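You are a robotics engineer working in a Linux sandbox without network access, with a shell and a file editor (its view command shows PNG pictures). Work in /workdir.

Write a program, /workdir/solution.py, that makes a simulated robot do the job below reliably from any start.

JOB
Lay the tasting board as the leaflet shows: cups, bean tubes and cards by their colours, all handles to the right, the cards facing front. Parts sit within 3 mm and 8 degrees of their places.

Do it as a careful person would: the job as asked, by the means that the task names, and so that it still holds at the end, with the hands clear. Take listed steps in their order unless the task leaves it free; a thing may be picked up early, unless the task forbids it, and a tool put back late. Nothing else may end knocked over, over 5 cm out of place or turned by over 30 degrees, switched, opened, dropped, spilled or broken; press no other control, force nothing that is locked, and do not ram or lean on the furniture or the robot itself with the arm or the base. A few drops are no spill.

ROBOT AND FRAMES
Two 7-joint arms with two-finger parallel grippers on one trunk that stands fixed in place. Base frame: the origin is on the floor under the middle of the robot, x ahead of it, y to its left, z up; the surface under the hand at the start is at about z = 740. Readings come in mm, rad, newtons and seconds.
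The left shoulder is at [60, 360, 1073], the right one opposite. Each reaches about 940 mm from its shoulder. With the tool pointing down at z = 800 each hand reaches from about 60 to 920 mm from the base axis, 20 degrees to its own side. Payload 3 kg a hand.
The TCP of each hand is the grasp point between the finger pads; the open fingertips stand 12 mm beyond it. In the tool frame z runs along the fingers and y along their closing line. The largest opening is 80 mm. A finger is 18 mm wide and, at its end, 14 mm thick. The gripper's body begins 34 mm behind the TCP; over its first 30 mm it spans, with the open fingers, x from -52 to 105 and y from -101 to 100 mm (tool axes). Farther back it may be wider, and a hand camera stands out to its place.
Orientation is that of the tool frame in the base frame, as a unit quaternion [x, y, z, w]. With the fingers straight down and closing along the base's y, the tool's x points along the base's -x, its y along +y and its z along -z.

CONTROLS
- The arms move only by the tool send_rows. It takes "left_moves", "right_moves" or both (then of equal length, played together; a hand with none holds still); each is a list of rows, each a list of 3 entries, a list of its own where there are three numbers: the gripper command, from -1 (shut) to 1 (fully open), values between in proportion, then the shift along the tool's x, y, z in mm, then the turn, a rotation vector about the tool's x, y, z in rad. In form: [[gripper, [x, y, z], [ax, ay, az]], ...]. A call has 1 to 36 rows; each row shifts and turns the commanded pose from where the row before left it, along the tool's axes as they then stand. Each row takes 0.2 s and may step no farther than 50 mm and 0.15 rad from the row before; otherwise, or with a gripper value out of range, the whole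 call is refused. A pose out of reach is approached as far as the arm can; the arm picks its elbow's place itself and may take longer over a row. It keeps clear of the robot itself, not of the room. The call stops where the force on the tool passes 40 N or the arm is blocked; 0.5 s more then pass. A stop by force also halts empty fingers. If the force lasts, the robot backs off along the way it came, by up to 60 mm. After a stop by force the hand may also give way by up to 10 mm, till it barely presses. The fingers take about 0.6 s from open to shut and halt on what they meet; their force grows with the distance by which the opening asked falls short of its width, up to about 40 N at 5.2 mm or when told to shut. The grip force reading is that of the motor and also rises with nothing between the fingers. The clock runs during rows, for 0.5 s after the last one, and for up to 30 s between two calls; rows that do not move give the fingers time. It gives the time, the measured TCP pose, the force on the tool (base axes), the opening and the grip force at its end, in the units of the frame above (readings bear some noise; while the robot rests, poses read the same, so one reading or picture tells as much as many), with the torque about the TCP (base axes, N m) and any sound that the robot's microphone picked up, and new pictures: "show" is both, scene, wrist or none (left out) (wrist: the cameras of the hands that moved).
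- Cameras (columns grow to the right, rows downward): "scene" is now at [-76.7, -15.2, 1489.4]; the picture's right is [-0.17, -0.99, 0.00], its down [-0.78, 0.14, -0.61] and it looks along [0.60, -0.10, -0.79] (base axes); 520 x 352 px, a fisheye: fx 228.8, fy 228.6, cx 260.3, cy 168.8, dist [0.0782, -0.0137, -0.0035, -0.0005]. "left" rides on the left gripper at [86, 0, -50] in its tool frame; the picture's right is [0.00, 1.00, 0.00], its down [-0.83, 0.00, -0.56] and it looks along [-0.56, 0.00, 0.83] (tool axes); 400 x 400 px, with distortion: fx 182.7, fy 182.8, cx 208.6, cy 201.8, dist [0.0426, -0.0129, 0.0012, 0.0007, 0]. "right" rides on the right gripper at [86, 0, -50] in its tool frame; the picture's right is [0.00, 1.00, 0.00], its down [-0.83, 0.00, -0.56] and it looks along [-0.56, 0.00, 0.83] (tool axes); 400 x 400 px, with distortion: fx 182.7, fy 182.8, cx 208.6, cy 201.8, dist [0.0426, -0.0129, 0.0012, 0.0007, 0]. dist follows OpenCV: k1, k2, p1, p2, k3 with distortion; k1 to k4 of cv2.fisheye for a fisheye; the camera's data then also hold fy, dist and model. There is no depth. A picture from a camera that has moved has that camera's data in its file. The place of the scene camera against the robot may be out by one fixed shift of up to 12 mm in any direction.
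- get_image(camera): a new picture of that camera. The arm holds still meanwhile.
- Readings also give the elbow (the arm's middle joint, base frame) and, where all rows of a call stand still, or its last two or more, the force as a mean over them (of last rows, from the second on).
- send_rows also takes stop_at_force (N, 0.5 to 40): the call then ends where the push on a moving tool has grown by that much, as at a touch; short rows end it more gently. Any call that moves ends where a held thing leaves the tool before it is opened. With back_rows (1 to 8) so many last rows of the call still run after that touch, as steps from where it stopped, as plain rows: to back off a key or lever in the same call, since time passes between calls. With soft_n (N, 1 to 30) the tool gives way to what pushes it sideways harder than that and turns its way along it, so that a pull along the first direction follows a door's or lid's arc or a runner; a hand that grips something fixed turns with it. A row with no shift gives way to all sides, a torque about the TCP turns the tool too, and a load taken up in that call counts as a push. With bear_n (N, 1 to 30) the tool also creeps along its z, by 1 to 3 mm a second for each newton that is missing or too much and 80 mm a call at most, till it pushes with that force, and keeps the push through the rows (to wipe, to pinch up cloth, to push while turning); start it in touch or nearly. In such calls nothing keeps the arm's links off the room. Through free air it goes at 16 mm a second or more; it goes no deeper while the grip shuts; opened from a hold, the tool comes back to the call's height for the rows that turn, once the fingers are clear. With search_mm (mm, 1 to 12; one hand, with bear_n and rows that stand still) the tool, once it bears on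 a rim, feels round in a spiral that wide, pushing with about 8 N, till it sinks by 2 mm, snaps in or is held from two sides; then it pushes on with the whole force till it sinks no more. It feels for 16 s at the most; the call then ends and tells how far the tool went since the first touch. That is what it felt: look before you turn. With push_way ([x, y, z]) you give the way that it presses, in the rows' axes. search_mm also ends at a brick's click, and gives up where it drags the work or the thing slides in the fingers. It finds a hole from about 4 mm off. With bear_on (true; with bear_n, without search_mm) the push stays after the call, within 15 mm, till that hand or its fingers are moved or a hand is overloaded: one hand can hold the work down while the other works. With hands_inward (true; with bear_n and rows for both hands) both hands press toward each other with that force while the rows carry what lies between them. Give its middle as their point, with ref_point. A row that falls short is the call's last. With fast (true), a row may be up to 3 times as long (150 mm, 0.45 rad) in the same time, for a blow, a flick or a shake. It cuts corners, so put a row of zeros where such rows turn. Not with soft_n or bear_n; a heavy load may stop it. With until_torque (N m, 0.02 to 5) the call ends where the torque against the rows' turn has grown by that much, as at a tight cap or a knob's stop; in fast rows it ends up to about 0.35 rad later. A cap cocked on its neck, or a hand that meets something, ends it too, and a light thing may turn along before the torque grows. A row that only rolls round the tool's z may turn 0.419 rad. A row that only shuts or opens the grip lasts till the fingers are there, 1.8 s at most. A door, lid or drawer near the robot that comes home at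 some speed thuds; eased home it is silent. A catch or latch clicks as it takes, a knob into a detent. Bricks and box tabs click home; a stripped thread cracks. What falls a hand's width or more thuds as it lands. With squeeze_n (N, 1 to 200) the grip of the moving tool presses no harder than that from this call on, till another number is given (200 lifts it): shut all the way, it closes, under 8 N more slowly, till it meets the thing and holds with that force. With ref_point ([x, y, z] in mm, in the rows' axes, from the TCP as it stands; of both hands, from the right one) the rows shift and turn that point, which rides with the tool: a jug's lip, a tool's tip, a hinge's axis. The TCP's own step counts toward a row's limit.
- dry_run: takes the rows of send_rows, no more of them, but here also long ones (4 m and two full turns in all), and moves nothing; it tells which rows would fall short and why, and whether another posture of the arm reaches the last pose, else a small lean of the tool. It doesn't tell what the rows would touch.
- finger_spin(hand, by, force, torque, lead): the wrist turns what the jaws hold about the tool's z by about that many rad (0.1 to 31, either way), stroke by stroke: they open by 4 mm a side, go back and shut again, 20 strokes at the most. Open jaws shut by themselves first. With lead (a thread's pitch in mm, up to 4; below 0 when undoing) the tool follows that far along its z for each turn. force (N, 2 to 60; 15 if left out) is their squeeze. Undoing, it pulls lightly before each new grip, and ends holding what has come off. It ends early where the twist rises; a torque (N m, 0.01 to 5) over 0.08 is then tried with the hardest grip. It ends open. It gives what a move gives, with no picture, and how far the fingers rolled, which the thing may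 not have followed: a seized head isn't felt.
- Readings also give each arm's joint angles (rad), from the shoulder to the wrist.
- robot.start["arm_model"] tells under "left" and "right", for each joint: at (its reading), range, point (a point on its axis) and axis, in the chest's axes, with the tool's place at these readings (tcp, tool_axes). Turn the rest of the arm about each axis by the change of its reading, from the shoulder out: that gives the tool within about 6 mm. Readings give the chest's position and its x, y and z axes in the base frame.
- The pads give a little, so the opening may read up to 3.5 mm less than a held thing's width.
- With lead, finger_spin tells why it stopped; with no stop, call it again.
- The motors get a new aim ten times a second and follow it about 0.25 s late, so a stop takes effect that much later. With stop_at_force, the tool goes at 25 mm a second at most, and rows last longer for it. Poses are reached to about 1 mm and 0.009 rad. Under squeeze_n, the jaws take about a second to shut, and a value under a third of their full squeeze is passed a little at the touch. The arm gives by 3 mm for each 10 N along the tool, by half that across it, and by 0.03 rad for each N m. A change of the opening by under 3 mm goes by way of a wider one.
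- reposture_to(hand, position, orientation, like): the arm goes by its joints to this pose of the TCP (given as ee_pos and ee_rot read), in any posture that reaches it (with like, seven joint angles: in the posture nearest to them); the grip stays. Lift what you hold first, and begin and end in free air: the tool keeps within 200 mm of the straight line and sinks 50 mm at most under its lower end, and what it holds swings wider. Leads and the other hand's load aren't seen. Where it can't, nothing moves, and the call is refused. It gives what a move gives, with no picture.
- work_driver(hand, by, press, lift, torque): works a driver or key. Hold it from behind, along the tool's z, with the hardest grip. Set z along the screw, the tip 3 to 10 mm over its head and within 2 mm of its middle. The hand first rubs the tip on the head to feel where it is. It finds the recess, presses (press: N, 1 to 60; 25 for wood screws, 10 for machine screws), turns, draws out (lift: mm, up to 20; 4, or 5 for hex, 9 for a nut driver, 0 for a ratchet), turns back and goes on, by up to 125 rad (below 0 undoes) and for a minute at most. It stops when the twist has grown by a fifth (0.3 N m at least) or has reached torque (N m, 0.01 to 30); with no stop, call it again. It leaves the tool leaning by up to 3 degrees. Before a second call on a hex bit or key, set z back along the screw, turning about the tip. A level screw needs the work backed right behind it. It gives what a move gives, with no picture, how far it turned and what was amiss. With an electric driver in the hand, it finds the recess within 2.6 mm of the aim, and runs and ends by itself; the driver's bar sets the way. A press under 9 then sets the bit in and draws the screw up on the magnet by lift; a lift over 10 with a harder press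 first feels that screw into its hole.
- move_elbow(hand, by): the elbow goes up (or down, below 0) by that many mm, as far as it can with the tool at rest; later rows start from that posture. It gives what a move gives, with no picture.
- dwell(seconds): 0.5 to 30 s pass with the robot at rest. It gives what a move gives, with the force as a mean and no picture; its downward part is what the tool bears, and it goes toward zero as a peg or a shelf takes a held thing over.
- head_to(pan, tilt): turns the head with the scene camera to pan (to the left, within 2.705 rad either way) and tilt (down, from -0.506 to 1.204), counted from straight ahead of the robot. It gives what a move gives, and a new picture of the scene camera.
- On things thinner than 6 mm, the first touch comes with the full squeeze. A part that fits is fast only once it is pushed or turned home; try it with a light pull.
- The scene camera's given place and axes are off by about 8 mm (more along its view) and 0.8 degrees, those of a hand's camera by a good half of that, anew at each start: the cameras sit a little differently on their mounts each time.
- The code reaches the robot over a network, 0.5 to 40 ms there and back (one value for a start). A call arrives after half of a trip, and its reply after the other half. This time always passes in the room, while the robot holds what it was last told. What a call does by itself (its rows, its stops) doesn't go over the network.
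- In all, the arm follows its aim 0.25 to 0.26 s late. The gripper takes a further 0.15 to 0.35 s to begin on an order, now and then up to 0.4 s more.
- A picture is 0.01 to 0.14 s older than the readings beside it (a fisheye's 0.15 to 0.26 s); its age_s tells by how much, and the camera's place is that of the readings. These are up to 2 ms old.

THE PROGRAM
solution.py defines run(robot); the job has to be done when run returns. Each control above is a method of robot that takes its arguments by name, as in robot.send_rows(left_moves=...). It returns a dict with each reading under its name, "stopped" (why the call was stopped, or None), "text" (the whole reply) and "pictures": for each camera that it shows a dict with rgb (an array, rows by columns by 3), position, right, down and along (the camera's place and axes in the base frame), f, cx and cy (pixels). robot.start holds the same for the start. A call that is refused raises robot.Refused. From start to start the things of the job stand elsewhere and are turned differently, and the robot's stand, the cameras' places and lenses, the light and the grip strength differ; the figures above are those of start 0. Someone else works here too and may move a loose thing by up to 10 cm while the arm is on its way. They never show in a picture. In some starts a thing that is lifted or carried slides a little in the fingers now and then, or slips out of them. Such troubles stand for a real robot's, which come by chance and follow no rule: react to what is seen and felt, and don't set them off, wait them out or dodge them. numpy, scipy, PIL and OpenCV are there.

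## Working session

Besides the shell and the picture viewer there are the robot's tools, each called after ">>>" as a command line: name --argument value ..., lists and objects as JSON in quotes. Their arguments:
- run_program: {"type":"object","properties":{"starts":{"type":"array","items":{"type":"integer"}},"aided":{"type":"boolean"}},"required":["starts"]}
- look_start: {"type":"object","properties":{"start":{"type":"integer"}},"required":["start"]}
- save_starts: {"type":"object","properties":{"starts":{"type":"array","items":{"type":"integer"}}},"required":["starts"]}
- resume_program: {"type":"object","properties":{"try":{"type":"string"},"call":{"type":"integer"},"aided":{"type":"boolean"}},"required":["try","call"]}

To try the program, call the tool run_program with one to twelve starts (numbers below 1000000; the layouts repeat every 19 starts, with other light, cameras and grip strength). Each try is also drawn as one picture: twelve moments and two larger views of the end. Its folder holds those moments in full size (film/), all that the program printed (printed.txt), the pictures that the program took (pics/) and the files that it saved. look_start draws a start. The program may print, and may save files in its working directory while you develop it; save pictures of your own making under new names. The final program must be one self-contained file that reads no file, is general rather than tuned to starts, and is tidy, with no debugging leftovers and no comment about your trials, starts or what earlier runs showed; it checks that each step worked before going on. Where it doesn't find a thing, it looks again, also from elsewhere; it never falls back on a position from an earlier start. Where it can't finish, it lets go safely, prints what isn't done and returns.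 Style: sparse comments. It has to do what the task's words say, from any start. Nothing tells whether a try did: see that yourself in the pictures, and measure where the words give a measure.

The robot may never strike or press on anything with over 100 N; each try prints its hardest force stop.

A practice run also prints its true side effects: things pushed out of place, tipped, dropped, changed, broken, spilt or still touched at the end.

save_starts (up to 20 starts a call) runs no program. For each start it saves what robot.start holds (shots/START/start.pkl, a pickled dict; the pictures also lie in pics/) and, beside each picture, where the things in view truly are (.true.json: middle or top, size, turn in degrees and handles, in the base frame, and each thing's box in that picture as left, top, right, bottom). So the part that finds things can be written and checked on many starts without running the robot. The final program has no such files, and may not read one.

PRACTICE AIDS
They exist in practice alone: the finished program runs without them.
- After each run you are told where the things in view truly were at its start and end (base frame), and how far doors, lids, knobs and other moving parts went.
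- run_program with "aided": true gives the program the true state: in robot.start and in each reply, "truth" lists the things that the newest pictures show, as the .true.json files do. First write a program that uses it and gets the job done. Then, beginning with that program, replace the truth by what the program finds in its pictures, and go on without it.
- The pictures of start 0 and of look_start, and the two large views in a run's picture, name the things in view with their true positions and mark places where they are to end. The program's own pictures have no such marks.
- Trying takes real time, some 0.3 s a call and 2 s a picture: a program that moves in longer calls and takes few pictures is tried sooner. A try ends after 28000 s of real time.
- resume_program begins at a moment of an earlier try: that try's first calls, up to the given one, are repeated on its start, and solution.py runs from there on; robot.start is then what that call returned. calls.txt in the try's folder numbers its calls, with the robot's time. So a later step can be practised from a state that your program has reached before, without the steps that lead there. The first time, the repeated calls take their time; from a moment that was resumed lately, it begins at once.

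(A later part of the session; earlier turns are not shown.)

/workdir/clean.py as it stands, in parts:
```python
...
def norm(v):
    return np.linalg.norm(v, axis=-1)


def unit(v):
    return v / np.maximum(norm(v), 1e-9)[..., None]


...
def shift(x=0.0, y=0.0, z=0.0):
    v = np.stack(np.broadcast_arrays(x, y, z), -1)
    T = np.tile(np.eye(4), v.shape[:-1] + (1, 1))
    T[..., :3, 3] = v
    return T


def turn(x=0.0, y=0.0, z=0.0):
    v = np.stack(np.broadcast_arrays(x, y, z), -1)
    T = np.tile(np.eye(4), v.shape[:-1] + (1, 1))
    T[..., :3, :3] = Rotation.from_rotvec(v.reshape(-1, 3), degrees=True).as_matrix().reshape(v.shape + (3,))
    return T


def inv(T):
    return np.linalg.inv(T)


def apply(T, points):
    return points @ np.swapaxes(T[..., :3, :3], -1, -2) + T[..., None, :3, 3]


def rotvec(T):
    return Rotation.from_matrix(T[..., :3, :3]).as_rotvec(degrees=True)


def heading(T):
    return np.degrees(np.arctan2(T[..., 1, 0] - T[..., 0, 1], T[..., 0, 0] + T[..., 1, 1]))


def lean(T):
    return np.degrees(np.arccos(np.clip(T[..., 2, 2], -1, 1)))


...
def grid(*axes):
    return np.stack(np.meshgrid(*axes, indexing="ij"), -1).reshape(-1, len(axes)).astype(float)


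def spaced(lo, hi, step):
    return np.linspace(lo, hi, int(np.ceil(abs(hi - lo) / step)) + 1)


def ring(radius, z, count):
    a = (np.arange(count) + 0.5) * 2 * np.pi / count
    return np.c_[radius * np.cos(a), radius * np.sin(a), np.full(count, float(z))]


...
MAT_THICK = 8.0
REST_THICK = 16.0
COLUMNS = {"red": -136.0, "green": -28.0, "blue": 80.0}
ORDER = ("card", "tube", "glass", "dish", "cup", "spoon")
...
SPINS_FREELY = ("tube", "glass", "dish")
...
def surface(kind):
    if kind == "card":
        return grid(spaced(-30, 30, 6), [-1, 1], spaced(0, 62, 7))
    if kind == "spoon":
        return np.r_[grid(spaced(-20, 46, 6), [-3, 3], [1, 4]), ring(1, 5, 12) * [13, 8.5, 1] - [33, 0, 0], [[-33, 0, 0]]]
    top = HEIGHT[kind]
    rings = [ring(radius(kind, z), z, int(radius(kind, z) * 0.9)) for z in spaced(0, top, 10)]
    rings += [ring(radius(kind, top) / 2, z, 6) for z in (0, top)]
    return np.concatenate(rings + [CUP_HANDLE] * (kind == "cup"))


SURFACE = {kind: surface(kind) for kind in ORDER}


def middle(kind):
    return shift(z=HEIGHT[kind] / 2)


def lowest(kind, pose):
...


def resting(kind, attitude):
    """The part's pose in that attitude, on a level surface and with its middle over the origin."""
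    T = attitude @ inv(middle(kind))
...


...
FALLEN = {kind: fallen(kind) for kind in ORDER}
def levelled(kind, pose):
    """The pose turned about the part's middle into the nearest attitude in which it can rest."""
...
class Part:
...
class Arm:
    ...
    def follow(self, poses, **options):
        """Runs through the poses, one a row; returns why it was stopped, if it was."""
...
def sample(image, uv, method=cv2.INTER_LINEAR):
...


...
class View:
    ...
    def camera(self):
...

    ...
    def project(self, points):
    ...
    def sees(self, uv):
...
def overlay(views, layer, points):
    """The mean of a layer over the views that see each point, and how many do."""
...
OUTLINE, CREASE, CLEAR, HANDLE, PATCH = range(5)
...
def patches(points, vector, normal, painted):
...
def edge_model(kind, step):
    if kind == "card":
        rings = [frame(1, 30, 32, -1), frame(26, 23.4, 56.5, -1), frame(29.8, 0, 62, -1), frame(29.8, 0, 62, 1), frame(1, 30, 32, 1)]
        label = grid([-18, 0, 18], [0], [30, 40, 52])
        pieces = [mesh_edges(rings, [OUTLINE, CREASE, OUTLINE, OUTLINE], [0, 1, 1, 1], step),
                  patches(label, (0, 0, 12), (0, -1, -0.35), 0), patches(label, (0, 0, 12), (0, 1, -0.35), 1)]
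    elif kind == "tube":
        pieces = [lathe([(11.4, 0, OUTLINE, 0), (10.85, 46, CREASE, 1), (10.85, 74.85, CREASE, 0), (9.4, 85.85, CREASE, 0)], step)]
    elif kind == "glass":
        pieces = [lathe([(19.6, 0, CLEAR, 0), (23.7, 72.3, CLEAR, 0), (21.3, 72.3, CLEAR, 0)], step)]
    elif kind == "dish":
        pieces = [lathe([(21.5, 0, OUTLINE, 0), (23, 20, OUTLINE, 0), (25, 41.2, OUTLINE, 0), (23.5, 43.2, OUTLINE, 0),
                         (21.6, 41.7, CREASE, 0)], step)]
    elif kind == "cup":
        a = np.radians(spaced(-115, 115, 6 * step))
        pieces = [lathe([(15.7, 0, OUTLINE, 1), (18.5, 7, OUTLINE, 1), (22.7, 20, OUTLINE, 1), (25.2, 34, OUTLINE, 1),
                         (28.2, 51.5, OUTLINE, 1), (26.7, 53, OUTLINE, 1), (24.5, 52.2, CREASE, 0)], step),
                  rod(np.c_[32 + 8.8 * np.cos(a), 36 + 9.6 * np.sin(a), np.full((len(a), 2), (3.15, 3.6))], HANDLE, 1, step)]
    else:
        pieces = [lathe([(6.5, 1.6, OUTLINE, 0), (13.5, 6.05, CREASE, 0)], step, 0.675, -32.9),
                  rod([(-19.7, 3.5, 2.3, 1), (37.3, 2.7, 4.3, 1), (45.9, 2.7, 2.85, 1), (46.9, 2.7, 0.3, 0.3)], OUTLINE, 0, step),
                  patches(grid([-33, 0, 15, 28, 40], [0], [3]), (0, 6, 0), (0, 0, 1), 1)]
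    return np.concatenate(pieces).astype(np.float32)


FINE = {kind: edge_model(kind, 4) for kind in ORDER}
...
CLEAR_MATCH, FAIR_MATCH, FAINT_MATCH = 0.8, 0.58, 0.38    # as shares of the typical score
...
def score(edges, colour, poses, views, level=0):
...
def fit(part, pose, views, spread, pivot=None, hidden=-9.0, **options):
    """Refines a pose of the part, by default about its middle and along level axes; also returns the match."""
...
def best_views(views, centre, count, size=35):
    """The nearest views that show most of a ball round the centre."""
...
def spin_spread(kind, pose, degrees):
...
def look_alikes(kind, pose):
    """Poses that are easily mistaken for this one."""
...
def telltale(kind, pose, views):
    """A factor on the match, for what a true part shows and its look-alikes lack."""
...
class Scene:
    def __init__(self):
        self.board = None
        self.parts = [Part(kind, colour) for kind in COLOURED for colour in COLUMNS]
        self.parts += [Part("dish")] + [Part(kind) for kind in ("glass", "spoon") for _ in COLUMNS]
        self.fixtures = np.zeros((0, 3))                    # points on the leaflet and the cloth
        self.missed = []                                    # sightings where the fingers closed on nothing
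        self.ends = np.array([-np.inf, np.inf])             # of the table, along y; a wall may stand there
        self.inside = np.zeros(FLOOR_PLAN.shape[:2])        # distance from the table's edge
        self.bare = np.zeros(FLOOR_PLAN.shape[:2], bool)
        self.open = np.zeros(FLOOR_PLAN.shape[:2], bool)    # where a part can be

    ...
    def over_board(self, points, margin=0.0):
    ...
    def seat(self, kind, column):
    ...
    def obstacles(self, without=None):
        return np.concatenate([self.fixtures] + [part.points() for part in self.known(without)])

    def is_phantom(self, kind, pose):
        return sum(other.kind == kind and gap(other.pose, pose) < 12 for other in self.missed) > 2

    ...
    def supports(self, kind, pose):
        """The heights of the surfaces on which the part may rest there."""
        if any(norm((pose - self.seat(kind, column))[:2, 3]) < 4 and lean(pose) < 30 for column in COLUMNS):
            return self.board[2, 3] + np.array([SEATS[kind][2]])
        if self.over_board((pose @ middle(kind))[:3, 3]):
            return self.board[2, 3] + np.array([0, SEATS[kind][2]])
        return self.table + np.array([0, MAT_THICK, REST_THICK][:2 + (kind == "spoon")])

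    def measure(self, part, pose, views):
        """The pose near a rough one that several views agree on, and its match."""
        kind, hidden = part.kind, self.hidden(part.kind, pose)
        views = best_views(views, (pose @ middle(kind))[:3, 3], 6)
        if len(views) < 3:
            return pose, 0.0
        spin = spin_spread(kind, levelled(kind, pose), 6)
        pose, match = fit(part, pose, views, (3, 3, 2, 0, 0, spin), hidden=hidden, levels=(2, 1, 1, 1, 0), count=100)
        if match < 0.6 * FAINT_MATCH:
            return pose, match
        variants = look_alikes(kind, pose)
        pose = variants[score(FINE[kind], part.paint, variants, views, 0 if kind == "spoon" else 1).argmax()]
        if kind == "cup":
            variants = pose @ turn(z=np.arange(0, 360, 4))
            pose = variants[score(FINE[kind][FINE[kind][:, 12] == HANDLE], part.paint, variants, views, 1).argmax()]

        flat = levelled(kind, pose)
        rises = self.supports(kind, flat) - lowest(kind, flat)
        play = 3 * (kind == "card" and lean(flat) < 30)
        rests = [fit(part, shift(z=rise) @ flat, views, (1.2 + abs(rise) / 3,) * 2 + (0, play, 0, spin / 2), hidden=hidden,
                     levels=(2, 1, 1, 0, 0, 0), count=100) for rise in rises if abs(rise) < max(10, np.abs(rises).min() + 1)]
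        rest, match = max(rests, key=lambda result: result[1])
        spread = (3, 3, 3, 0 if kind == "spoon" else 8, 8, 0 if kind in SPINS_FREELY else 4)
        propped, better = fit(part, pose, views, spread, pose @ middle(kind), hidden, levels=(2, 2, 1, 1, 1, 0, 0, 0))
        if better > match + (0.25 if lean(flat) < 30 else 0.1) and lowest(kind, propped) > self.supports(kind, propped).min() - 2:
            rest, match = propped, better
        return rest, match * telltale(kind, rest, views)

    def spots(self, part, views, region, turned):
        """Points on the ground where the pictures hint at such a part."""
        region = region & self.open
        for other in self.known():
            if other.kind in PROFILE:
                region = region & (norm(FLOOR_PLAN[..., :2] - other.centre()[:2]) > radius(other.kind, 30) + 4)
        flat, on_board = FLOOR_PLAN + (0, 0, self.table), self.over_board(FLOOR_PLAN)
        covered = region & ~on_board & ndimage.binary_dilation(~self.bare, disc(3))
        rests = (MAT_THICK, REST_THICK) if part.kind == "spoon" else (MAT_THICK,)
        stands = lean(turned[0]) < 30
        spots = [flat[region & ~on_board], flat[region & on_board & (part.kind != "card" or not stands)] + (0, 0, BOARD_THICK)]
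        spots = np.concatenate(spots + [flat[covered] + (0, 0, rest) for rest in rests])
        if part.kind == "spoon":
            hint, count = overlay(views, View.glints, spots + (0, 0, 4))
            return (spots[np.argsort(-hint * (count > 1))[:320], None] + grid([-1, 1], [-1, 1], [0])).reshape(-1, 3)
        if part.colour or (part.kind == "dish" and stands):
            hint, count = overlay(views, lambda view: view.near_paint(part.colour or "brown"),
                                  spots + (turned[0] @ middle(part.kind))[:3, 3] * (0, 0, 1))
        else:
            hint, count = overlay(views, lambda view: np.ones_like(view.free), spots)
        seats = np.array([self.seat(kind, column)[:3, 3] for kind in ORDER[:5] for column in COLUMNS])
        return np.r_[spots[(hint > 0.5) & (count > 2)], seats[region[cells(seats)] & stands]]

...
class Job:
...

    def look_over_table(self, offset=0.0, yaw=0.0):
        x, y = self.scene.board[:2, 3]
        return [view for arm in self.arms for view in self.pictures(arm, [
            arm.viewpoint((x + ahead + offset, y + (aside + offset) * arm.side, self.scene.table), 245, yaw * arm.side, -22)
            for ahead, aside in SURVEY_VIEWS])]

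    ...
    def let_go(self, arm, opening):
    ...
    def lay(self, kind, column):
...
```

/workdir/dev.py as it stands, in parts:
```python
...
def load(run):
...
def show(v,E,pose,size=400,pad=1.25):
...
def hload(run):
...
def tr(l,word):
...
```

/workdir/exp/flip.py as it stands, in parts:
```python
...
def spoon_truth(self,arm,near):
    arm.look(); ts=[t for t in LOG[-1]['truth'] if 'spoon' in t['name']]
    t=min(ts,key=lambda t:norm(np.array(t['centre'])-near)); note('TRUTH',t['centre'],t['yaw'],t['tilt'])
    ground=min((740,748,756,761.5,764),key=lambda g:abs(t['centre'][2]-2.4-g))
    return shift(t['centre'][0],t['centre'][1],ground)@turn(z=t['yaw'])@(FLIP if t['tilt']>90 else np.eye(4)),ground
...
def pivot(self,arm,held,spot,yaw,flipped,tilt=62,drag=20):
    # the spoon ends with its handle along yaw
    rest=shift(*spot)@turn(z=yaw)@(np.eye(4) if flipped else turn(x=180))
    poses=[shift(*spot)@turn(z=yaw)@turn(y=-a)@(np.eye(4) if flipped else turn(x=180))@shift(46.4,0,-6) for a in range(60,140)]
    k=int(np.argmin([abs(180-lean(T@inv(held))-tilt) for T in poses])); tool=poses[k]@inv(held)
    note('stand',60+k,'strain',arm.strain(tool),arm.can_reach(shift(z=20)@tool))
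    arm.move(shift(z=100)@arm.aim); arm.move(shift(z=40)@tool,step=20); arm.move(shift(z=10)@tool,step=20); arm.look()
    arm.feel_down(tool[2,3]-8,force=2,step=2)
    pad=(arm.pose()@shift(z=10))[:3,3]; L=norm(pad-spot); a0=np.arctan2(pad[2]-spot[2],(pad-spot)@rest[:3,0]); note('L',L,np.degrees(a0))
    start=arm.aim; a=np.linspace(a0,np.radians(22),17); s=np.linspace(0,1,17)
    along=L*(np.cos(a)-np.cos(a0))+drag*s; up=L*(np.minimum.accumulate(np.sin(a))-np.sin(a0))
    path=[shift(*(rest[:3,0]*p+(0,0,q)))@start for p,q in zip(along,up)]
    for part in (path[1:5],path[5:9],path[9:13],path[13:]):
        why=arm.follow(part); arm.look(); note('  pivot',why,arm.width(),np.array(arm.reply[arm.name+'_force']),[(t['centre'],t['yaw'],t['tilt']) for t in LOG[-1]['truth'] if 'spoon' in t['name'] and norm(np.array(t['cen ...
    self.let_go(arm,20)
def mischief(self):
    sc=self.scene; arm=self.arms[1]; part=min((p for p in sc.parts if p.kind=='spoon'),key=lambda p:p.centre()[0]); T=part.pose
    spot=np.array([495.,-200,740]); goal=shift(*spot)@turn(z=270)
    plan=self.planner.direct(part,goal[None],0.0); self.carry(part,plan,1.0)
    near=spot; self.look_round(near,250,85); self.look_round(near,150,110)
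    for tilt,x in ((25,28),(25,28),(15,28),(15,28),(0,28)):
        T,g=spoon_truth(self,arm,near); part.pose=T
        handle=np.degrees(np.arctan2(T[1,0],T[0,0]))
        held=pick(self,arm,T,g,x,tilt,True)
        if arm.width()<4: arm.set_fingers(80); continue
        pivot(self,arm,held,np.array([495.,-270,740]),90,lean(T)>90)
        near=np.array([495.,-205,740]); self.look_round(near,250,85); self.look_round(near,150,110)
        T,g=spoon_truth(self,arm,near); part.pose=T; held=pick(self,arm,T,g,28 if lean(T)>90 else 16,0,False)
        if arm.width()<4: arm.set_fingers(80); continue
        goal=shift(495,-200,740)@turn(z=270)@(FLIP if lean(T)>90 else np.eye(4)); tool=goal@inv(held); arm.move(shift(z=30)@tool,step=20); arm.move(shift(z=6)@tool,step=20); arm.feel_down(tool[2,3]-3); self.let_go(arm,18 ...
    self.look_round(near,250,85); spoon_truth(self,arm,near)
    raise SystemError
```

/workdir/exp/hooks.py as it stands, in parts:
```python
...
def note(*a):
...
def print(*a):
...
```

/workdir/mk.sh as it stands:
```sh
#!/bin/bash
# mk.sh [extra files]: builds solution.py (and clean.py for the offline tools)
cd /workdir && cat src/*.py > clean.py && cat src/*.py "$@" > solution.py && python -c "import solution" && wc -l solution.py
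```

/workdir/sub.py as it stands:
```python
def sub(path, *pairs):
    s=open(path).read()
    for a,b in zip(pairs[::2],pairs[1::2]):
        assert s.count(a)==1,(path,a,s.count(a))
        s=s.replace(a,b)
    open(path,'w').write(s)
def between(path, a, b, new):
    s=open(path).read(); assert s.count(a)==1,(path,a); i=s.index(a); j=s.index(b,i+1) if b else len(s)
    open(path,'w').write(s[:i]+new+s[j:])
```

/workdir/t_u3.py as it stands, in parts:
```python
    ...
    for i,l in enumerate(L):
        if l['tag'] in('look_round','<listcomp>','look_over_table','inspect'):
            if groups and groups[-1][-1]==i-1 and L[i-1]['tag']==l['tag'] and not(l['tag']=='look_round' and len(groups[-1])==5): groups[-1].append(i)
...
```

>>> run_program --starts '[30]' --aided true

```text
start 30: the program ran to its end; ended at 209 s after 163 calls; force stops 2, the hardest at 45 N; side effects: none; picture: runs/029_start30/film.png
truly, at the start (base frame, mm): tasting board middle [664.0, -95.0, 752.0], turned -91.0 degrees; red origin card middle [630.0, -361.0, 779.0], turned -92.0 degrees; red bean tube middle [738.0, -443.0, 791.0], turned -92.0 degrees; small water glass middle [534.0, 392.0, 776.0], turned 161.0 degrees; red tasting cup middle [709.0, 282.0, 774.0], turned -69.0 degrees; tasting spoon middle [513.0, -496.0, 759.0], turned -2.0 degrees; green origin card middle [750.0, -364.0, 779.0], turned -92.0 degrees; green bean tube middle [528.0, -437.0, 791.0], turned -92.0 degrees; small water glass middle [812.0, 211.0, 784.0], turned 39.0 degrees; green tasting cup middle [520.0, 277.0, 774.0], turned -104.0 degrees; tasting spoon middle [631.0, -499.0, 759.0], turned -2.0 degrees; blue origin card middle [510.0, -358.0, 779.0], turned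 -92.0 degrees; blue bean tube middle [633.0, -440.0, 791.0], turned -92.0 degrees; small water glass middle [722.0, 154.0, 784.0], turned -8.0 degrees; blue tasting cup middle [619.0, 281.0, 774.0], turned -54.0 degrees; tasting spoon middle [749.0, -502.0, 759.0], turned -2.0 degrees
truly, at the end (base frame, mm): tasting board middle [664.0, -95.0, 752.0], turned -91.0 degrees; red origin card middle [596.0, -385.0, 779.0], turned -83.0 degrees; red bean tube middle [715.0, -450.0, 791.0], turned -83.0 degrees; small water glass middle [534.0, 392.0, 776.0], turned 161.0 degrees; red tasting cup middle [709.0, 282.0, 774.0], turned -69.0 degrees; tasting spoon middle [495.0, -313.0, 746.0], turned -68.0 degrees; green origin card middle [715.0, -370.0, 779.0], turned -83.0 degrees; green bean tube middle [507.0, -476.0, 791.0], turned -83.0 degrees; small water glass middle [812.0, 211.0, 784.0], turned 39.0 degrees; green tasting cup middle [520.0, 277.0, 774.0], turned -104.0 degrees; blue origin card middle [474.0, -402.0, 779.0], turned -83.0 degrees; blue bean tube middle [611.0, -463.0, 791.0], turned -83.0 degrees; small water glass middle [722.0, 154.0, 784.0], turned -8.0 degrees; blue tasting cup middle [619.0, 281.0, 774.0], turned -54.0 degrees; tasting spoon middle [736.0, -507.0, 759.0], turned 7.0 degrees; sugar cube pot middle [501.0, -56.0, 761.0], turned -159.0 degrees
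dev guard
```

```bash
cd /workdir && grep -v "   off" runs/029_start30/trace.txt | cut -c1-170
```

```text
   sight 3 spoon m 79 d [1.0, 0.3]
   down 0.7 [0.2, -0.5] 
   sight 4 spoon m 94 d [1.2, 0.5]
   load 5 m [67, 73] d [0.0, 0.0, 0.0] 0.0 w 15.9
   down 3.4 [-0.5, -0.2] stop
   sight 6 spoon m 62 d [1.0, 1.0]
TRUTH [495.0, -200.0, 743.0] -90.0 0
   down 3.2 [0.4, 0.6] stop
picked 28 25 w 5.9 None [1.0, 1.9, 1.5] [0.4, 0.7, 0.6]
lifted w 5.9 []
stand 93 strain 0.0 True
   down 7.7 [0.3, -0.5] stop
L 66.1 93.2
  pivot None 5.9 [0.6, 0.8, 5.2] [([495.0, -256.0, 786.0], 86.0, 97)]
  pivot None 5.9 [0.0, 2.8, 6.9] [([495.0, -240.0, 782.0], 89.0, 118)]
  pivot None 6.2 [-0.2, 1.5, 0.6] [([495.0, -229.0, 772.0], 90.0, 139)]
  pivot stopped in row 4 (right hand): the held thing left the tool; the commanded pose is now the measured one 0.0 [0.3, 0.4, -0.3] [([513.0, -300.0, 747.0], -37.0, 11)]
TRUTH [513.0, -300.0, 747.0] -37.0 11
   down 18.0 [0.7, 0.4] stop
picked 16 0 w 0.1 None [-0.4, 0.5, 3.1] [-0.5, -0.5, 15.1]
lifted w 0.1 []
TRUTH [505.0, -308.0, 747.0] -53.0 7
   down 22.4 [0.2, -0.3] stop
picked 28 25 w 0.0 None [-0.4, -0.7, 3.0] [0.3, -0.3, 19.7]
lifted w 0.0 []
TRUTH [500.0, -311.0, 746.0] -60.0 6
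!!FORCE 122 send_rows feel_down new ['stops so far: 1, the hardest at 45 N'] stopped in row 2 (right hand): the force on the tool passed its limit at 45 N (the readings a
   down 26.8 [1.9, -0.1] stop
picked 28 15 w 0.0 None [1.6, 0.2, 3.7] [0.5, -0.1, 23.5]
lifted w 0.0 []
TRUTH [501.0, -311.0, 746.0] -60.0 6
!!FORCE 136 send_rows feel_down new ['stops so far: 2, the hardest at 45 N'] stopped in row 2 (right hand): the force on the tool passed its limit at 45 N (the readings a
   down 26.5 [1.5, -0.4] stop
picked 28 15 w 0.2 None [-0.4, 0.0, 5.2] [-0.0, -0.2, 23.9]
lifted w 0.2 []
TRUTH [501.0, -311.0, 746.0] -60.0 6
   down 24.9 [1.4, -0.5] stop
picked 28 0 w 0.3 None [0.9, 0.5, 4.3] [0.7, -0.7, 21.9]
lifted w 0.3 []
TRUTH [495.0, -313.0, 746.0] -68.0 6
real 183
```

```bash
cd /workdir && export OMP_NUM_THREADS=1 && python - <<'E'
from dev import *
L=pickle.load(open('runs/029_start30/log.pkl','rb')); last=None
for i,l in enumerate(L):
    if 'pic' in l:
        t=tr(l,'fittings') or tr(l,'blue origin')
        if t and t[0][0].endswith('board') and t!=last: print(i,l['tag'],l['clock'],t); last=t
E
python - <<'E'
from sub import *
sub('exp/flip.py',"np.radians(22),17); s=np.linspace(0,1,17)","np.radians(45),13); s=np.linspace(0,1,13)",
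"for part in (path[1:5],path[5:9],path[9:13],path[13:]):\n        why=arm.follow(part)","for part in (path[1:7],path[7:]):\n        why=arm.follow(part,squeeze_n=8)",
"    self.let_go(arm,20)\n","    self.let_go(arm,20); arm.follow([arm.aim],squeeze_n=200)\n",
"spot=np.array([495.,-200,740]); goal","self.lay('dish','blue'); spot=np.array([495.,-100,740]); goal",
"-270,740","-170,740","-205,740","-105,740","495,-200","495,-100",
"note('TRUTH',t['centre'],t['yaw'],t['tilt'])","note('TRUTH',t['centre'],t['yaw'],t['tilt']); assert 2<90-abs(90-t['tilt'])<1 or min(t['tilt'],180-t['tilt'])<4")
E
python pre.py 026_start30 exp/flip.py
```

```text
5 put 28.7 [('tasting fittings board', [633.0, -425.0, 750.0], -92.0, 0)]
37 pick 152.6 [('tasting fittings board', [625.0, -441.0, 750.0], -87.0, 0)]
38 spoon_truth 154.6 [('tasting fittings board', [618.0, -445.0, 750.0], -85.0, 0)]
41 pick 181.1 [('tasting fittings board', [619.0, -445.0, 750.0], -85.0, 0)]
44 look_round 201.5 [('tasting fittings board', [609.0, -448.0, 750.0], -83.0, 0)]
1776 solution.py
```

>>> run_program --starts '[30]' --aided true

```text
start 30: the program ran to its end; ended at 78 s after 41 calls; force stops 0; side effects: none; picture: runs/030_start30/film.png
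truly, at the start (base frame, mm): tasting board middle [664.0, -95.0, 752.0], turned -91.0 degrees; red origin card middle [630.0, -361.0, 779.0], turned -92.0 degrees; red bean tube middle [738.0, -443.0, 791.0], turned -92.0 degrees; small water glass middle [534.0, 392.0, 776.0], turned 161.0 degrees; red tasting cup middle [709.0, 282.0, 774.0], turned -69.0 degrees; tasting spoon middle [513.0, -496.0, 759.0], turned -2.0 degrees; green origin card middle [750.0, -364.0, 779.0], turned -92.0 degrees; green bean tube middle [528.0, -437.0, 791.0], turned -92.0 degrees; small water glass middle [812.0, 211.0, 784.0], turned 39.0 degrees; green tasting cup middle [520.0, 277.0, 774.0], turned -104.0 degrees; tasting spoon middle [631.0, -499.0, 759.0], turned -2.0 degrees; blue origin card middle [510.0, -358.0, 779.0], turned -92.0 degrees; blue bean tube middle [633.0, -440.0, 791.0], turned -92.0 degrees; small water glass middle [722.0, 154.0, 784.0], turned -8.0 degrees; blue tasting cup middle [619.0, 281.0, 774.0], turned -54.0 degrees; tasting spoon middle [749.0, -502.0, 759.0], turned -2.0 degrees
truly, at the end (base frame, mm): tasting board middle [664.0, -95.0, 752.0], turned -91.0 degrees; red origin card middle [630.0, -361.0, 779.0], turned -92.0 degrees; red bean tube middle [738.0, -443.0, 791.0], turned -92.0 degrees; small water glass middle [534.0, 392.0, 776.0], turned 161.0 degrees; red tasting cup middle [709.0, 282.0, 774.0], turned -69.0 degrees; tasting spoon middle [462.0, -137.0, 742.0], turned -79.0 degrees; green origin card middle [750.0, -364.0, 779.0], turned -92.0 degrees; green bean tube middle [528.0, -437.0, 791.0], turned -92.0 degrees; small water glass middle [812.0, 211.0, 784.0], turned 39.0 degrees; green tasting cup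 middle [520.0, 277.0, 774.0], turned -104.0 degrees; tasting spoon middle [631.0, -499.0, 759.0], turned -2.0 degrees; blue origin card middle [510.0, -358.0, 779.0], turned -92.0 degrees; blue bean tube middle [633.0, -440.0, 791.0], turned -92.0 degrees; small water glass middle [722.0, 154.0, 784.0], turned -8.0 degrees; blue tasting cup middle [619.0, 281.0, 774.0], turned -54.0 degrees; tasting spoon middle [749.0, -502.0, 759.0], turned -2.0 degrees
the right hand holds nothing
Gave up: the right arm stopped: stopped in row 33 (right hand): the held thing left the tool; the commanded po
Not done: card of the red column, card of the green column, card of the blue column, tube of the red column, t
```

```bash
cd /workdir && grep -vE "   (off|sight|load|board)" runs/030_start30/trace.txt | cut -c1-170
```

```text
== plan 3 dish right contact [0.0, 0.0, 29.0] tilt 0.0 0.0 cost 0.8 seat shun 0 took 0.3 real 9
   down 0.6 [0.2, -0.2] 
   down 3.0 [-0.0, -0.4] stop
   down 0.6 [0.2, -0.4] 
!! the right hand holds nothing
!! Gave up: the right arm stopped: stopped in row 33 (right hand): the held thing left the tool; the commanded pose is now the measured one
!! Not done: card of the red column, card of the green column, card of the blue column, tube of the red column, tube of the green column, tube of the blue column, glass o
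real 63
```

```bash
cd /workdir && export OMP_NUM_THREADS=1 && cat > t_h.py <<'E'
from dev import *
L,arms,sc=hload('026_start30')
first=[l for l in L if l['tag']=='take'][0]['parts']
views=[L[i]['view'] for i in list(range(112,122))+list(range(123,128))+list(range(130,135))]
ims=[]
for kind,k,zs,half in (('card',1,(748,756),(50,25)),('tube',2,(748,766,770,774),(25,25)),('spoon',1,(748,752,756),(60,30))):
    T=[p[2] for p in first if p[0]==kind][k if kind!='spoon' else 0]; row=[]
    if kind=='spoon': T=min((p[2] for p in first if p[0]==kind),key=lambda T:abs(T[0,3]-631))
    for z in zs:
        g=grid(np.arange(-half[1],half[1],0.3),np.arange(-half[0],half[0],0.3),[0])[:,[1,0,2]]; n=len(np.arange(-half[1],half[1],0.3))
        pts=apply(shift(T[0,3],T[1,3],z+0.6)@turn(z=heading(T)),g)
        im=overlay(best_views(views,T[:3,3],14),lambda v:v.rgb.mean(2),pts)[0].reshape(n,-1); im=np.clip(im*255/np.percentile(im,99),0,255).astype(np.uint8); im=np.dstack([im]*3)
        for a in range(-60,61,10):
            x=int((a+half[0])/0.3); y=int((a+half[1])/0.3)
            cv2.line(im,(x,0),(x,8 if a else 20),(0,0,255)); cv2.line(im,(0,y),(8 if a else 20,y),(0,0,255))
        cv2.putText(im,str(z),(25,25),0,0.5,(0,255,255)); row.append(im)
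    r=np.hstack(row); ims.append(np.pad(r,((0,2),(0,1200-r.shape[1]),(0,0))))
cv2.imwrite('v/m.png',np.vstack(ims))
print([t for t in L[116]['truth'] if 'fitt' in t['name']])
E
python t_h.py
```

```text
[{'name': 'tasting fittings board', 'centre': [633.0, -425.0, 750.0], 'size': [210.0, 340.0, 20.0], 'yaw': -91.0, 'tilt': 0, 'foot_top_z': [740.0, 760.0]}]
```

View /workdir/v/m.png

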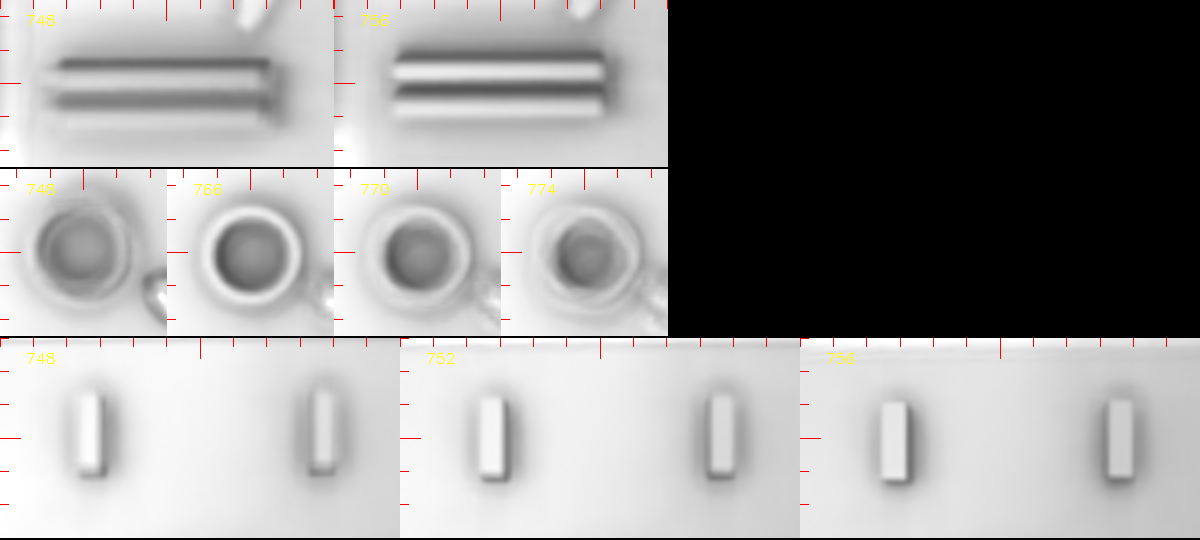

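```bash
cd /workdir && export OMP_NUM_THREADS=1 && cp -r src old/src_026 && python - <<'E'
from sub import *
sub('src/b_things.py',
"ring(1, 5, 12) * [13, 8.5, 1] - [33, 0, 0]","ring(1, 6, 12) * [13, 8.5, 1] - [33, 0, 0]",
"""    if kind == "spoon":
        return []
""","""    if kind == "spoon":
        return [resting(kind, turn(y=2) @ turn(x=180))]
""",
"""SURFACE = {kind: surface(kind) for kind in ORDER}
""","""SURFACE = {kind: surface(kind) for kind in ORDER}
HOLDERS = {"card": grid(spaced(-31, 31, 6), [-8, 0, 8], [10]), "tube": np.r_[ring(15, 18, 16), ring(15, 9, 16)],
           "spoon": grid([-36, -28, 32, 40], [-12, 0, 12], [0])}
""")
sub('src/e_find.py',
"patches(grid([-33, 0, 15, 28, 40], [0], [3]), (0, 6, 0), (0, 0, 1), 1)]",
"*(patches(grid([-33, 0, 15, 28, 40], [0], [3]), (0, 6, 0), (0, 0, side), 1) for side in (-1, 1))]")
sub('src/f_scene.py',
"""    if kind == "spoon":
        return turn(z=np.arange(0, 360, 3)) @ shift(32.5)
""","""    if kind == "spoon":
        return turn(z=np.arange(0, 360, 3)) @ (FALLEN[kind][0] if has_fallen else np.eye(4)) @ shift(32.5)
""",
"""        self.missed = []  ""","""        self.holders = []                                   # points on the empty holders of the tray
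        self.missed = []  """,
"np.concatenate([self.fixtures] + [part","np.concatenate([self.fixtures] + self.holders + [part",
"""    def is_phantom(""","""    def vacate(self, kind, pose):
        rest = REST_THICK if kind == "spoon" else MAT_THICK
        if kind in HOLDERS and lean(pose) < 15 and not self.over_board(pose[:3, 3]) and abs(pose[2, 3] - self.table - rest) < 3:
            self.holders.append(apply(pose, HOLDERS[kind]))

    def is_phantom(""",
"""        if any(norm((pose - self.seat(kind, column))[:2, 3]) < 4 and lean(pose) < 30 for column in COLUMNS):
""","""        off_seat = min(norm((pose - self.seat(kind, column))[:2, 3]) for column in COLUMNS)
        if off_seat < 6 if kind == "spoon" else off_seat < 4 and lean(pose) < 30:
""")
between('src/f_scene.py',"    def measure(self","    def spots(self",'''    def lodge(self, part, pose, views, hidden):
        """The pose nearby in which the part rests on a surface or, if that fits clearly better, is propped up; and its match."""
        kind, flat = part.kind, levelled(part.kind, pose)
        rises = self.supports(kind, flat) - lowest(kind, flat)
        turns = 3 * (kind == "card" and lean(flat) < 30), 0, spin_spread(kind, flat, 3)
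        rests = [fit(part, shift(z=rise) @ flat, views, (1.2 + abs(rise) / 3,) * 2 + (0, *turns), hidden=hidden,
                     levels=(2, 1, 1, 0, 0, 0), count=100) for rise in rises if abs(rise) < max(10, np.abs(rises).min() + 1)]
        rest, match = max(rests, key=lambda result: result[1])
        if kind == "spoon" and lean(flat) > 90:
            match *= 1.3    # the back of the bowl mirrors the ground, which fades its outline
        spread = (3, 3, 3, 0 if kind == "spoon" else 8, 8, 0 if kind in SPINS_FREELY else 4)
        propped, better = fit(part, pose, views, spread, pose @ middle(kind), hidden, levels=(2, 2, 1, 1, 1, 0, 0, 0))
        if better > match + (0.1 if 30 < lean(flat) < 150 else 0.25) and lowest(kind, propped) > self.supports(kind, propped).min() - 2:
            return propped, better
        return rest, match

    def measure(self, part, pose, views):
        """The pose near a rough one that several views agree on, and its match."""
        kind, hidden = part.kind, self.hidden(part.kind, pose)
        views = best_views(views, (pose @ middle(kind))[:3, 3], 6)
        if len(views) < 3:
            return pose, 0.0
        spin = spin_spread(kind, levelled(kind, pose), 6)
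        pose, match = fit(part, pose, views, (3, 3, 2, 0, 0, spin), hidden=hidden, levels=(2, 1, 1, 1, 0), count=100)
        if match < 0.6 * FAINT_MATCH:
            return pose, match
        variants = look_alikes(kind, pose)
        pose = variants[score(FINE[kind], part.paint, variants, views, 0 if kind == "spoon" else 1).argmax()]
        if kind == "cup":
            variants = pose @ turn(z=np.arange(0, 360, 4))
            pose = variants[score(FINE[kind][FINE[kind][:, 12] == HANDLE], part.paint, variants, views, 1).argmax()]
        sides = [pose, pose @ shift(z=6) @ turn(x=180)] if kind == "spoon" else [pose]
        pose, match = max((self.lodge(part, side, views, hidden) for side in sides), key=lambda result: result[1])
        return pose, match * telltale(kind, pose, views)

''')
E
./mk.sh && cat > t_u.py <<'E'
from dev import *
import clean
R=[]
old=Scene.lodge
def lodge(self,*a):
    r=old(self,*a); R.append(r); return r
Scene.lodge=lodge
bad=0
for run in sys.argv[1:]:
    run=run.replace('runs/','')
    L,arms,sc=hload(run); groups=[]; 
    for i,l in enumerate(L):
        if l['tag'] in('look_round','<listcomp>','look_over_table','inspect'):
            if groups and groups[-1][-1]==i-1 and L[i-1]['tag']==l['tag'] and not(l['tag']=='look_round' and len(groups[-1])==5): groups[-1].append(i)
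            else: groups.append([i])
    out=[]
    for g in groups[:12]:
        ts={}
        for i in g:
            for t in tr(L[i],'spoon'): ts[tuple(t[1])]=t
        for t in list(ts.values())[:3]:
            R.clear(); T=shift(*t[1])@turn(z=t[2])@shift(z=-2.5)
            pose,m=sc.measure(Part('spoon'),T,[L[i]['view'] for i in g])
            if len(R)==2: out.append(('F' if t[3]>90 else 'u')+f"{int(t[1][2]-740)}:{int(R[0][1]*100)}/{int(R[1][1]*100)}"+(f">{int(m*100)}" if m<0.98*max(R[0][1],R[1][1]) else '')+('' if (lean(pose)>90)==(t[3]>90) else '!!'))
    print(run,*out[:22])
E
python t_u.py 026_start30 026_start25 029_start30 026_start27 026_start33 026_start32 026_start35 020_start19 020_start24
```

```text
1660 solution.py
026_start30 u19:101/94 u19:96/91 u19:105/94 u19:97/103!! u19:142/127 F10:65/103 F10:87/142 F10:69/109 F10:69/120>113 u24:154/157!! u24:166/137 F23:75/110 u24:159/175!! u24:164/141 F23:74/98>0 u24:167/148 u24:162/166!! F23:67/84>0 u24:199/175 u24:193/165 F23:52/83>60
026_start25 u19:111/100 u19:109/109 u19:137/118 u19:120/50 u19:117/52 F10:72/90 F10:88/86>0!! u19:154/112 u19:159/144 F10:66/59>65!! F10:65/83 F10:58/83
029_start30 u3:118/167!! u3:74/128!! u7:99/113!! u7:33/86!! u6:85/112!!
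026_start27 u19:134/115 u19:129/110 u19:114/101 u24:173/166 u24:172/171 u24:182/176 u24:174/164 u24:203/194 u24:179/179 u24:183/172 u24:169/167 u24:197/193 u24:131/114>111 u24:175/137 u24:146/124
026_start33 u19:99/96 u19:92/96>38!! u19:89/91!! u25:146/146 u24:154/127 u24:141/156!! u24:163/135 u24:140/126
026_start32 u19:108/95 u19:93/86 u19:121/111 u24:130/127 u24:166/165 u24:165/169!! u24:175/148 u24:175/199!! u24:183/175 u24:126/122 u24:169/170!! u24:153/155!! u24:129/100 u24:168/170!! u24:160/164!!
026_start35 u19:133/116 u19:135/127 u19:120/116 u24:151/135 u24:119/102 u24:156/148
020_start19 u19:103/98 u19:105/108>10!! u19:110/101 u24:152/138 u24:132/107 u24:152/108
020_start24 u19:90/79 u19:81/61 u19:92/90 u24:175/156 u27:193/182 u24:180/187!! u24:135/119 u24:170/178!! u24:99/94
```

```bash
cd /workdir && export OMP_NUM_THREADS=1 && cat > t_u2.py <<'E'
from dev import *
R=[]
old=Scene.lodge
def lodge(self,*a):
    r=old(self,*a); R.append(r); return r
Scene.lodge=lodge
L,arms,sc=hload('029_start30'); ims=[]
print([(i,l['tag']) for i,l in enumerate(L)][5:22])
views=[L[i]['view'] for i in range(12,17)]
T=shift(495,-200,740.5)@turn(z=-90)
sc.measure(Part('spoon'),T,views)
for pose,m in R:
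    print(m,pose[:3,3],rotvec(turn(z=90)@pose))
E=FINE['spoon'][::2].copy()
for v in views[:3]+[L[17]['view']]:
    ims.append(show(v,E[:0] if 0 else E*np.r_[1,1,1,[0.01]*3,[1]*9],R[0][0],330,1.15))
for pose,m in R:
    for v in views[:3]+[L[17]['view']]: ims.append(show(v,E,pose,330,1.15))
cv2.imwrite('v/m.png',np.vstack([np.hstack(ims[k:k+4]) for k in range(0,len(ims),4)])[...,::-1])
E
python t_u2.py
```

```text
[(5, 'put'), (6, 'carry'), (7, 'look_round'), (8, 'look_round'), (9, 'look_round'), (10, 'look_round'), (11, 'look_round'), (12, 'look_round'), (13, 'look_round'), (14, 'look_round'), (15, 'look_round'), (16, 'look_round'), (17, 'spoon_truth'), (18, 'pick'), (19, 'pivot'), (20, 'pivot'), (21, 'pivot')]
0.745697842466268 [ 494.37790422 -201.60074966  740.64472965] [ 0.          0.         -0.44985223]
1.2894472231192782 [ 493.99868971 -201.0732631   746.2476698 ] [179.96921653   0.28314336  -3.14137436]
```

View /workdir/v/m.png

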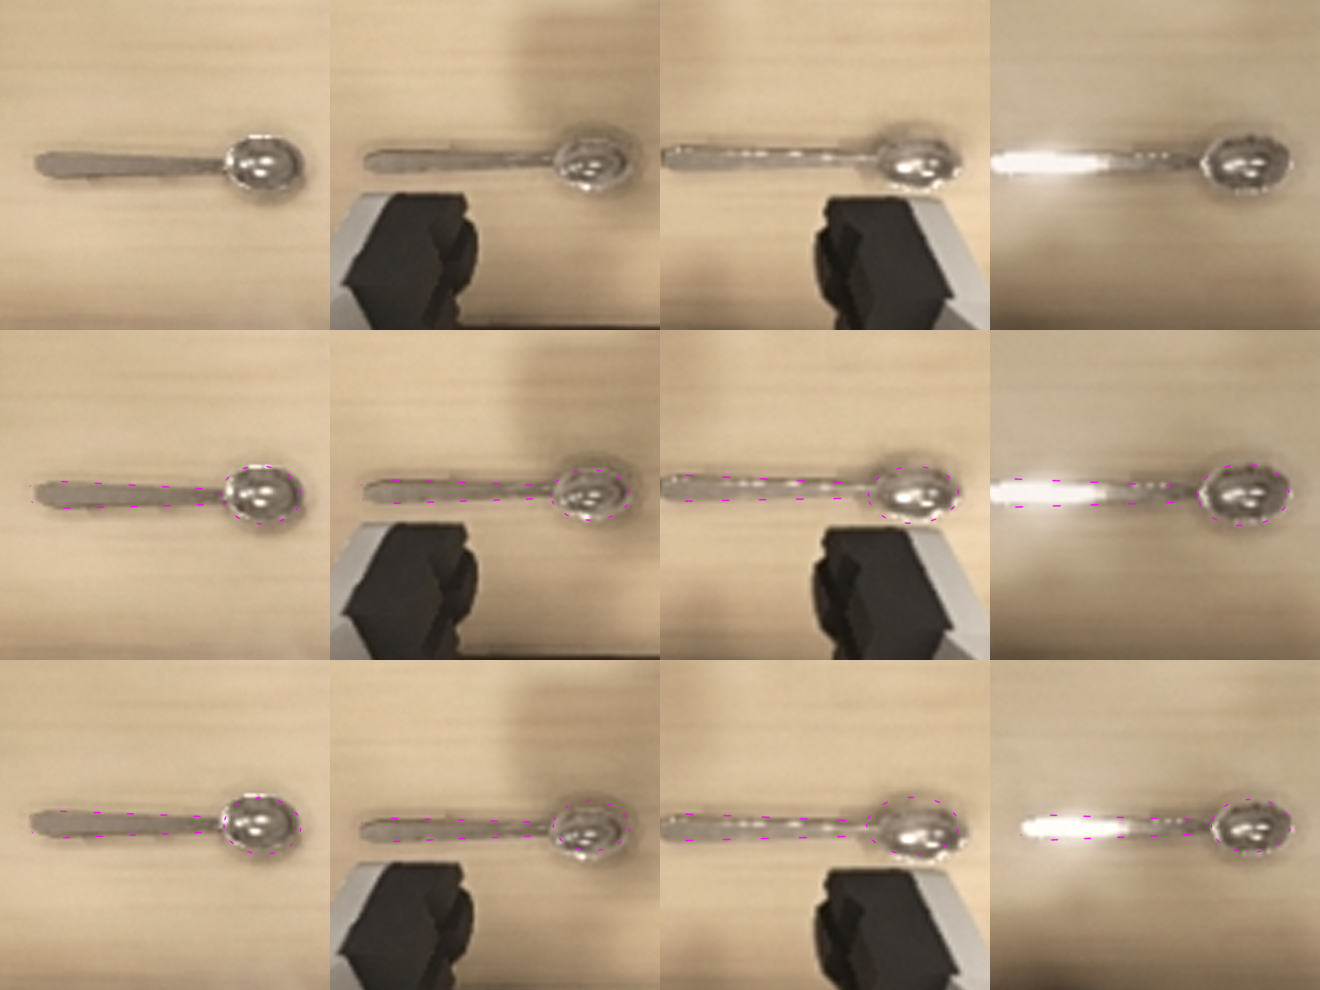

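```bash
cd /workdir && export OMP_NUM_THREADS=1 && cat > t_u3.py <<'E'
from dev import *
import os
if not os.path.exists('sp.pkl') or len(sys.argv)>1:
    D=pickle.load(open('sp.pkl','rb')) if os.path.exists('sp.pkl') else []
    for run in sys.argv[1:]:
        L,arms,sc=hload(run); groups=[]; n=0
        for i,l in enumerate(L):
            if l['tag'] in('look_round','<listcomp>','look_over_table','inspect'):
                if groups and groups[-1][-1]==i-1 and L[i-1]['tag']==l['tag'] and not(l['tag']=='look_round' and len(groups[-1])==5): groups[-1].append(i)
                else: groups.append([i])
        for g in groups:
            ts={}
            for i in g:
                for t in tr(L[i],'spoon'): ts[tuple(t[1])]=t
            for t in list(ts.values())[:3]:
                views=best_views([L[i]['view'] for i in g],np.array(t[1]),6)
                if len(views)<3 or 3<t[3]<175: continue
                common=t[3]<90 and t[1][2]>755; n+=common
                if common and n>9: continue
                ground=min((740,748,756,761.5,764),key=lambda g:abs(t[1][2]-2.4-g))+sc.table-740
                T=shift(t[1][0],t[1][1],ground)@turn(z=t[2])
                T=fit(Part('spoon'),T@(FALLEN['spoon'][0] if t[3]>90 else np.eye(4)),views,(1,1,0,0,0,1))[0]
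                T=shift(T[0,3],T[1,3],ground)@turn(z=np.degrees(np.arctan2(T[1,0],T[0,0])))
                # bowl crops at many heights
                H=np.arange(-14,25,2.); g2=grid(np.arange(-16,16.1,0.8),np.arange(-12,12.1,0.8),[0])-[33,0,0]
                C=np.array([[sample(v.rgb,v.project(apply(T@shift(z=h),g2))).reshape(41,31,3) for v in views if v.sees(v.project(apply(T,g2))).mean()>0.9] for h in H]).astype(np.uint8)
                eyes=np.array([apply(inv(T),v.camera[None,:3,3])[0]+[33,0,0] for v in views if v.sees(v.project(apply(T,g2))).mean()>0.9])
                if len(eyes)>2: D.append((run,L[g[0]]['tag'],g[0],t[3]>90,int(t[1][2]-740),C,eyes))
    pickle.dump(D,open('sp.pkl','wb'))
D=pickle.load(open('sp.pkl','rb')); H=np.arange(-14,25,2.)
xy=grid(np.arange(-16,16.1,0.8),np.arange(-12,12.1,0.8)).reshape(41,31,2)
def peak(C,r,power):
    m=norm(xy/[13.5*r,9.1*r])<1; out=[]
    for c in C:
        A=(c.mean(-1)[:,m]/255.)**power; A=A-A.mean(1,keepdims=True); A=unit(A); n=len(A); out.append(((A@A.T).sum()-n)/(n*n-n))
    out=np.array(out); return H[out.argmax()], out[H>=6].max()-out[H<=2].max()
for r,p in ((0.9,1),(0.9,3),(0.7,1),(0.7,3),(0.55,3)):
    res=[(d[3],d[4],*peak(d[5],r,p)) for d in D]
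    print(r,p,'F',*[f'{int(x[2])}/{int(100*x[3])}' for x in res if x[0]])
    for z in (3,10,11,19,24): 
        a=np.array([x[2:] for x in res if not x[0] and abs(x[1]-z)<1])
        if len(a): print('    up',z,len(a),'h',np.percentile(a[:,0],(0,10,50,100)),'margin',(100*np.sort(a[:,1])[:6]).astype(int))
E
rm -f sp.pkl; python t_u3.py 026_start30 026_start25 029_start30 026_start27 026_start33 026_start32 026_start35 020_start19 020_start24 025_start40 025_start29
```

```text
0.9 1 F 0/-22 0/-15 0/-18 0/-14 0/-18 0/-17 0/-15 0/-30 0/-15 0/-27 0/-14 0/-28 0/-15 0/-32 0/-30 0/-19 0/-26 0/-13 0/-19 2/-36 0/-16 0/-20 0/-17 2/-21 2/-40 0/-25 2/-30 0/-19 0/-22 0/-17 2/-46 0/-21 2/-28
    up 3 2 h [6. 6. 6. 6.] margin [19 21]
    up 19 35 h [ 6.  6.  6. 10.] margin [ 3 10 12 12 13 13]
    up 24 40 h [ 4.  6.  6. 16.] margin [ 4  7  8  9 10 11]
0.9 3 F -2/-35 0/-25 0/-26 0/-25 0/-33 0/-32 0/-28 0/-38 0/-32 0/-34 0/-30 0/-38 0/-30 0/-41 0/-39 0/-35 0/-33 0/-19 0/-30 2/-46 0/-22 0/-27 0/-28 2/-19 2/-43 0/-33 0/-27 0/-29 0/-30 0/-26 2/-45 0/-29 0/-29
    up 3 2 h [6. 6. 6. 6.] margin [17 25]
    up 19 35 h [ 6.  6.  8. 10.] margin [ 8  9 10 13 14 17]
    up 24 40 h [ 4.  6.  6. 18.] margin [ 7  7 10 11 11 11]
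0.7 1 F 0/-17 0/-19 0/-20 0/-16 0/-19 0/-20 0/-18 0/-24 0/-15 0/-34 0/-15 0/-24 0/-16 0/-40 0/-24 0/-21 0/-38 0/-11 0/-22 2/-35 0/-23 0/-25 0/-26 2/-26 2/-36 0/-34 0/-17 0/-28 0/-27 0/-26 2/-37 0/-30 0/-31
    up 3 2 h [8. 8. 8. 8.] margin [37 39]
    up 19 35 h [ 6.  6.  8. 10.] margin [ 8 12 15 15 16 18]
    up 24 40 h [ 4.  6.  6. 18.] margin [ 6 12 13 14 15 17]
0.7 3 F -2/-31 0/-30 0/-29 0/-28 0/-32 0/-34 0/-28 0/-31 0/-32 0/-42 0/-30 0/-31 0/-31 0/-50 0/-32 0/-37 0/-45 0/-16 -2/-32 2/-39 0/-27 0/-31 0/-34 0/-20 2/-37 0/-40 0/-4 0/-35 0/-34 0/-32 2/-34 0/-36 0/-19
    up 3 2 h [8. 8. 8. 8.] margin [37 40]
    up 19 35 h [ 6.  6.  8. 10.] margin [ 5 12 13 15 16 20]
    up 24 40 h [ 4.  6.  6. 18.] margin [ 8  8 11 15 15 16]
0.55 3 F -2/-19 0/-32 -2/-29 0/-30 0/-33 0/-33 0/-28 0/-24 0/-28 0/-43 0/-32 0/-23 0/-28 0/-53 0/-25 0/-36 0/-50 0/-9 -2/-34 2/-34 0/-32 -2/-33 0/-40 0/-5 2/-30 -2/-46 24/5 0/-40 -2/-35 0/-37 2/-23 0/-40 0/-5
    up 3 2 h [8. 8. 8. 8.] margin [38 41]
    up 19 35 h [ 6.  8. 10. 12.] margin [ 7 10 12 18 20 20]
    up 24 40 h [ 4.  6.  6. 18.] margin [ 2  9 10 13 17 19]
```

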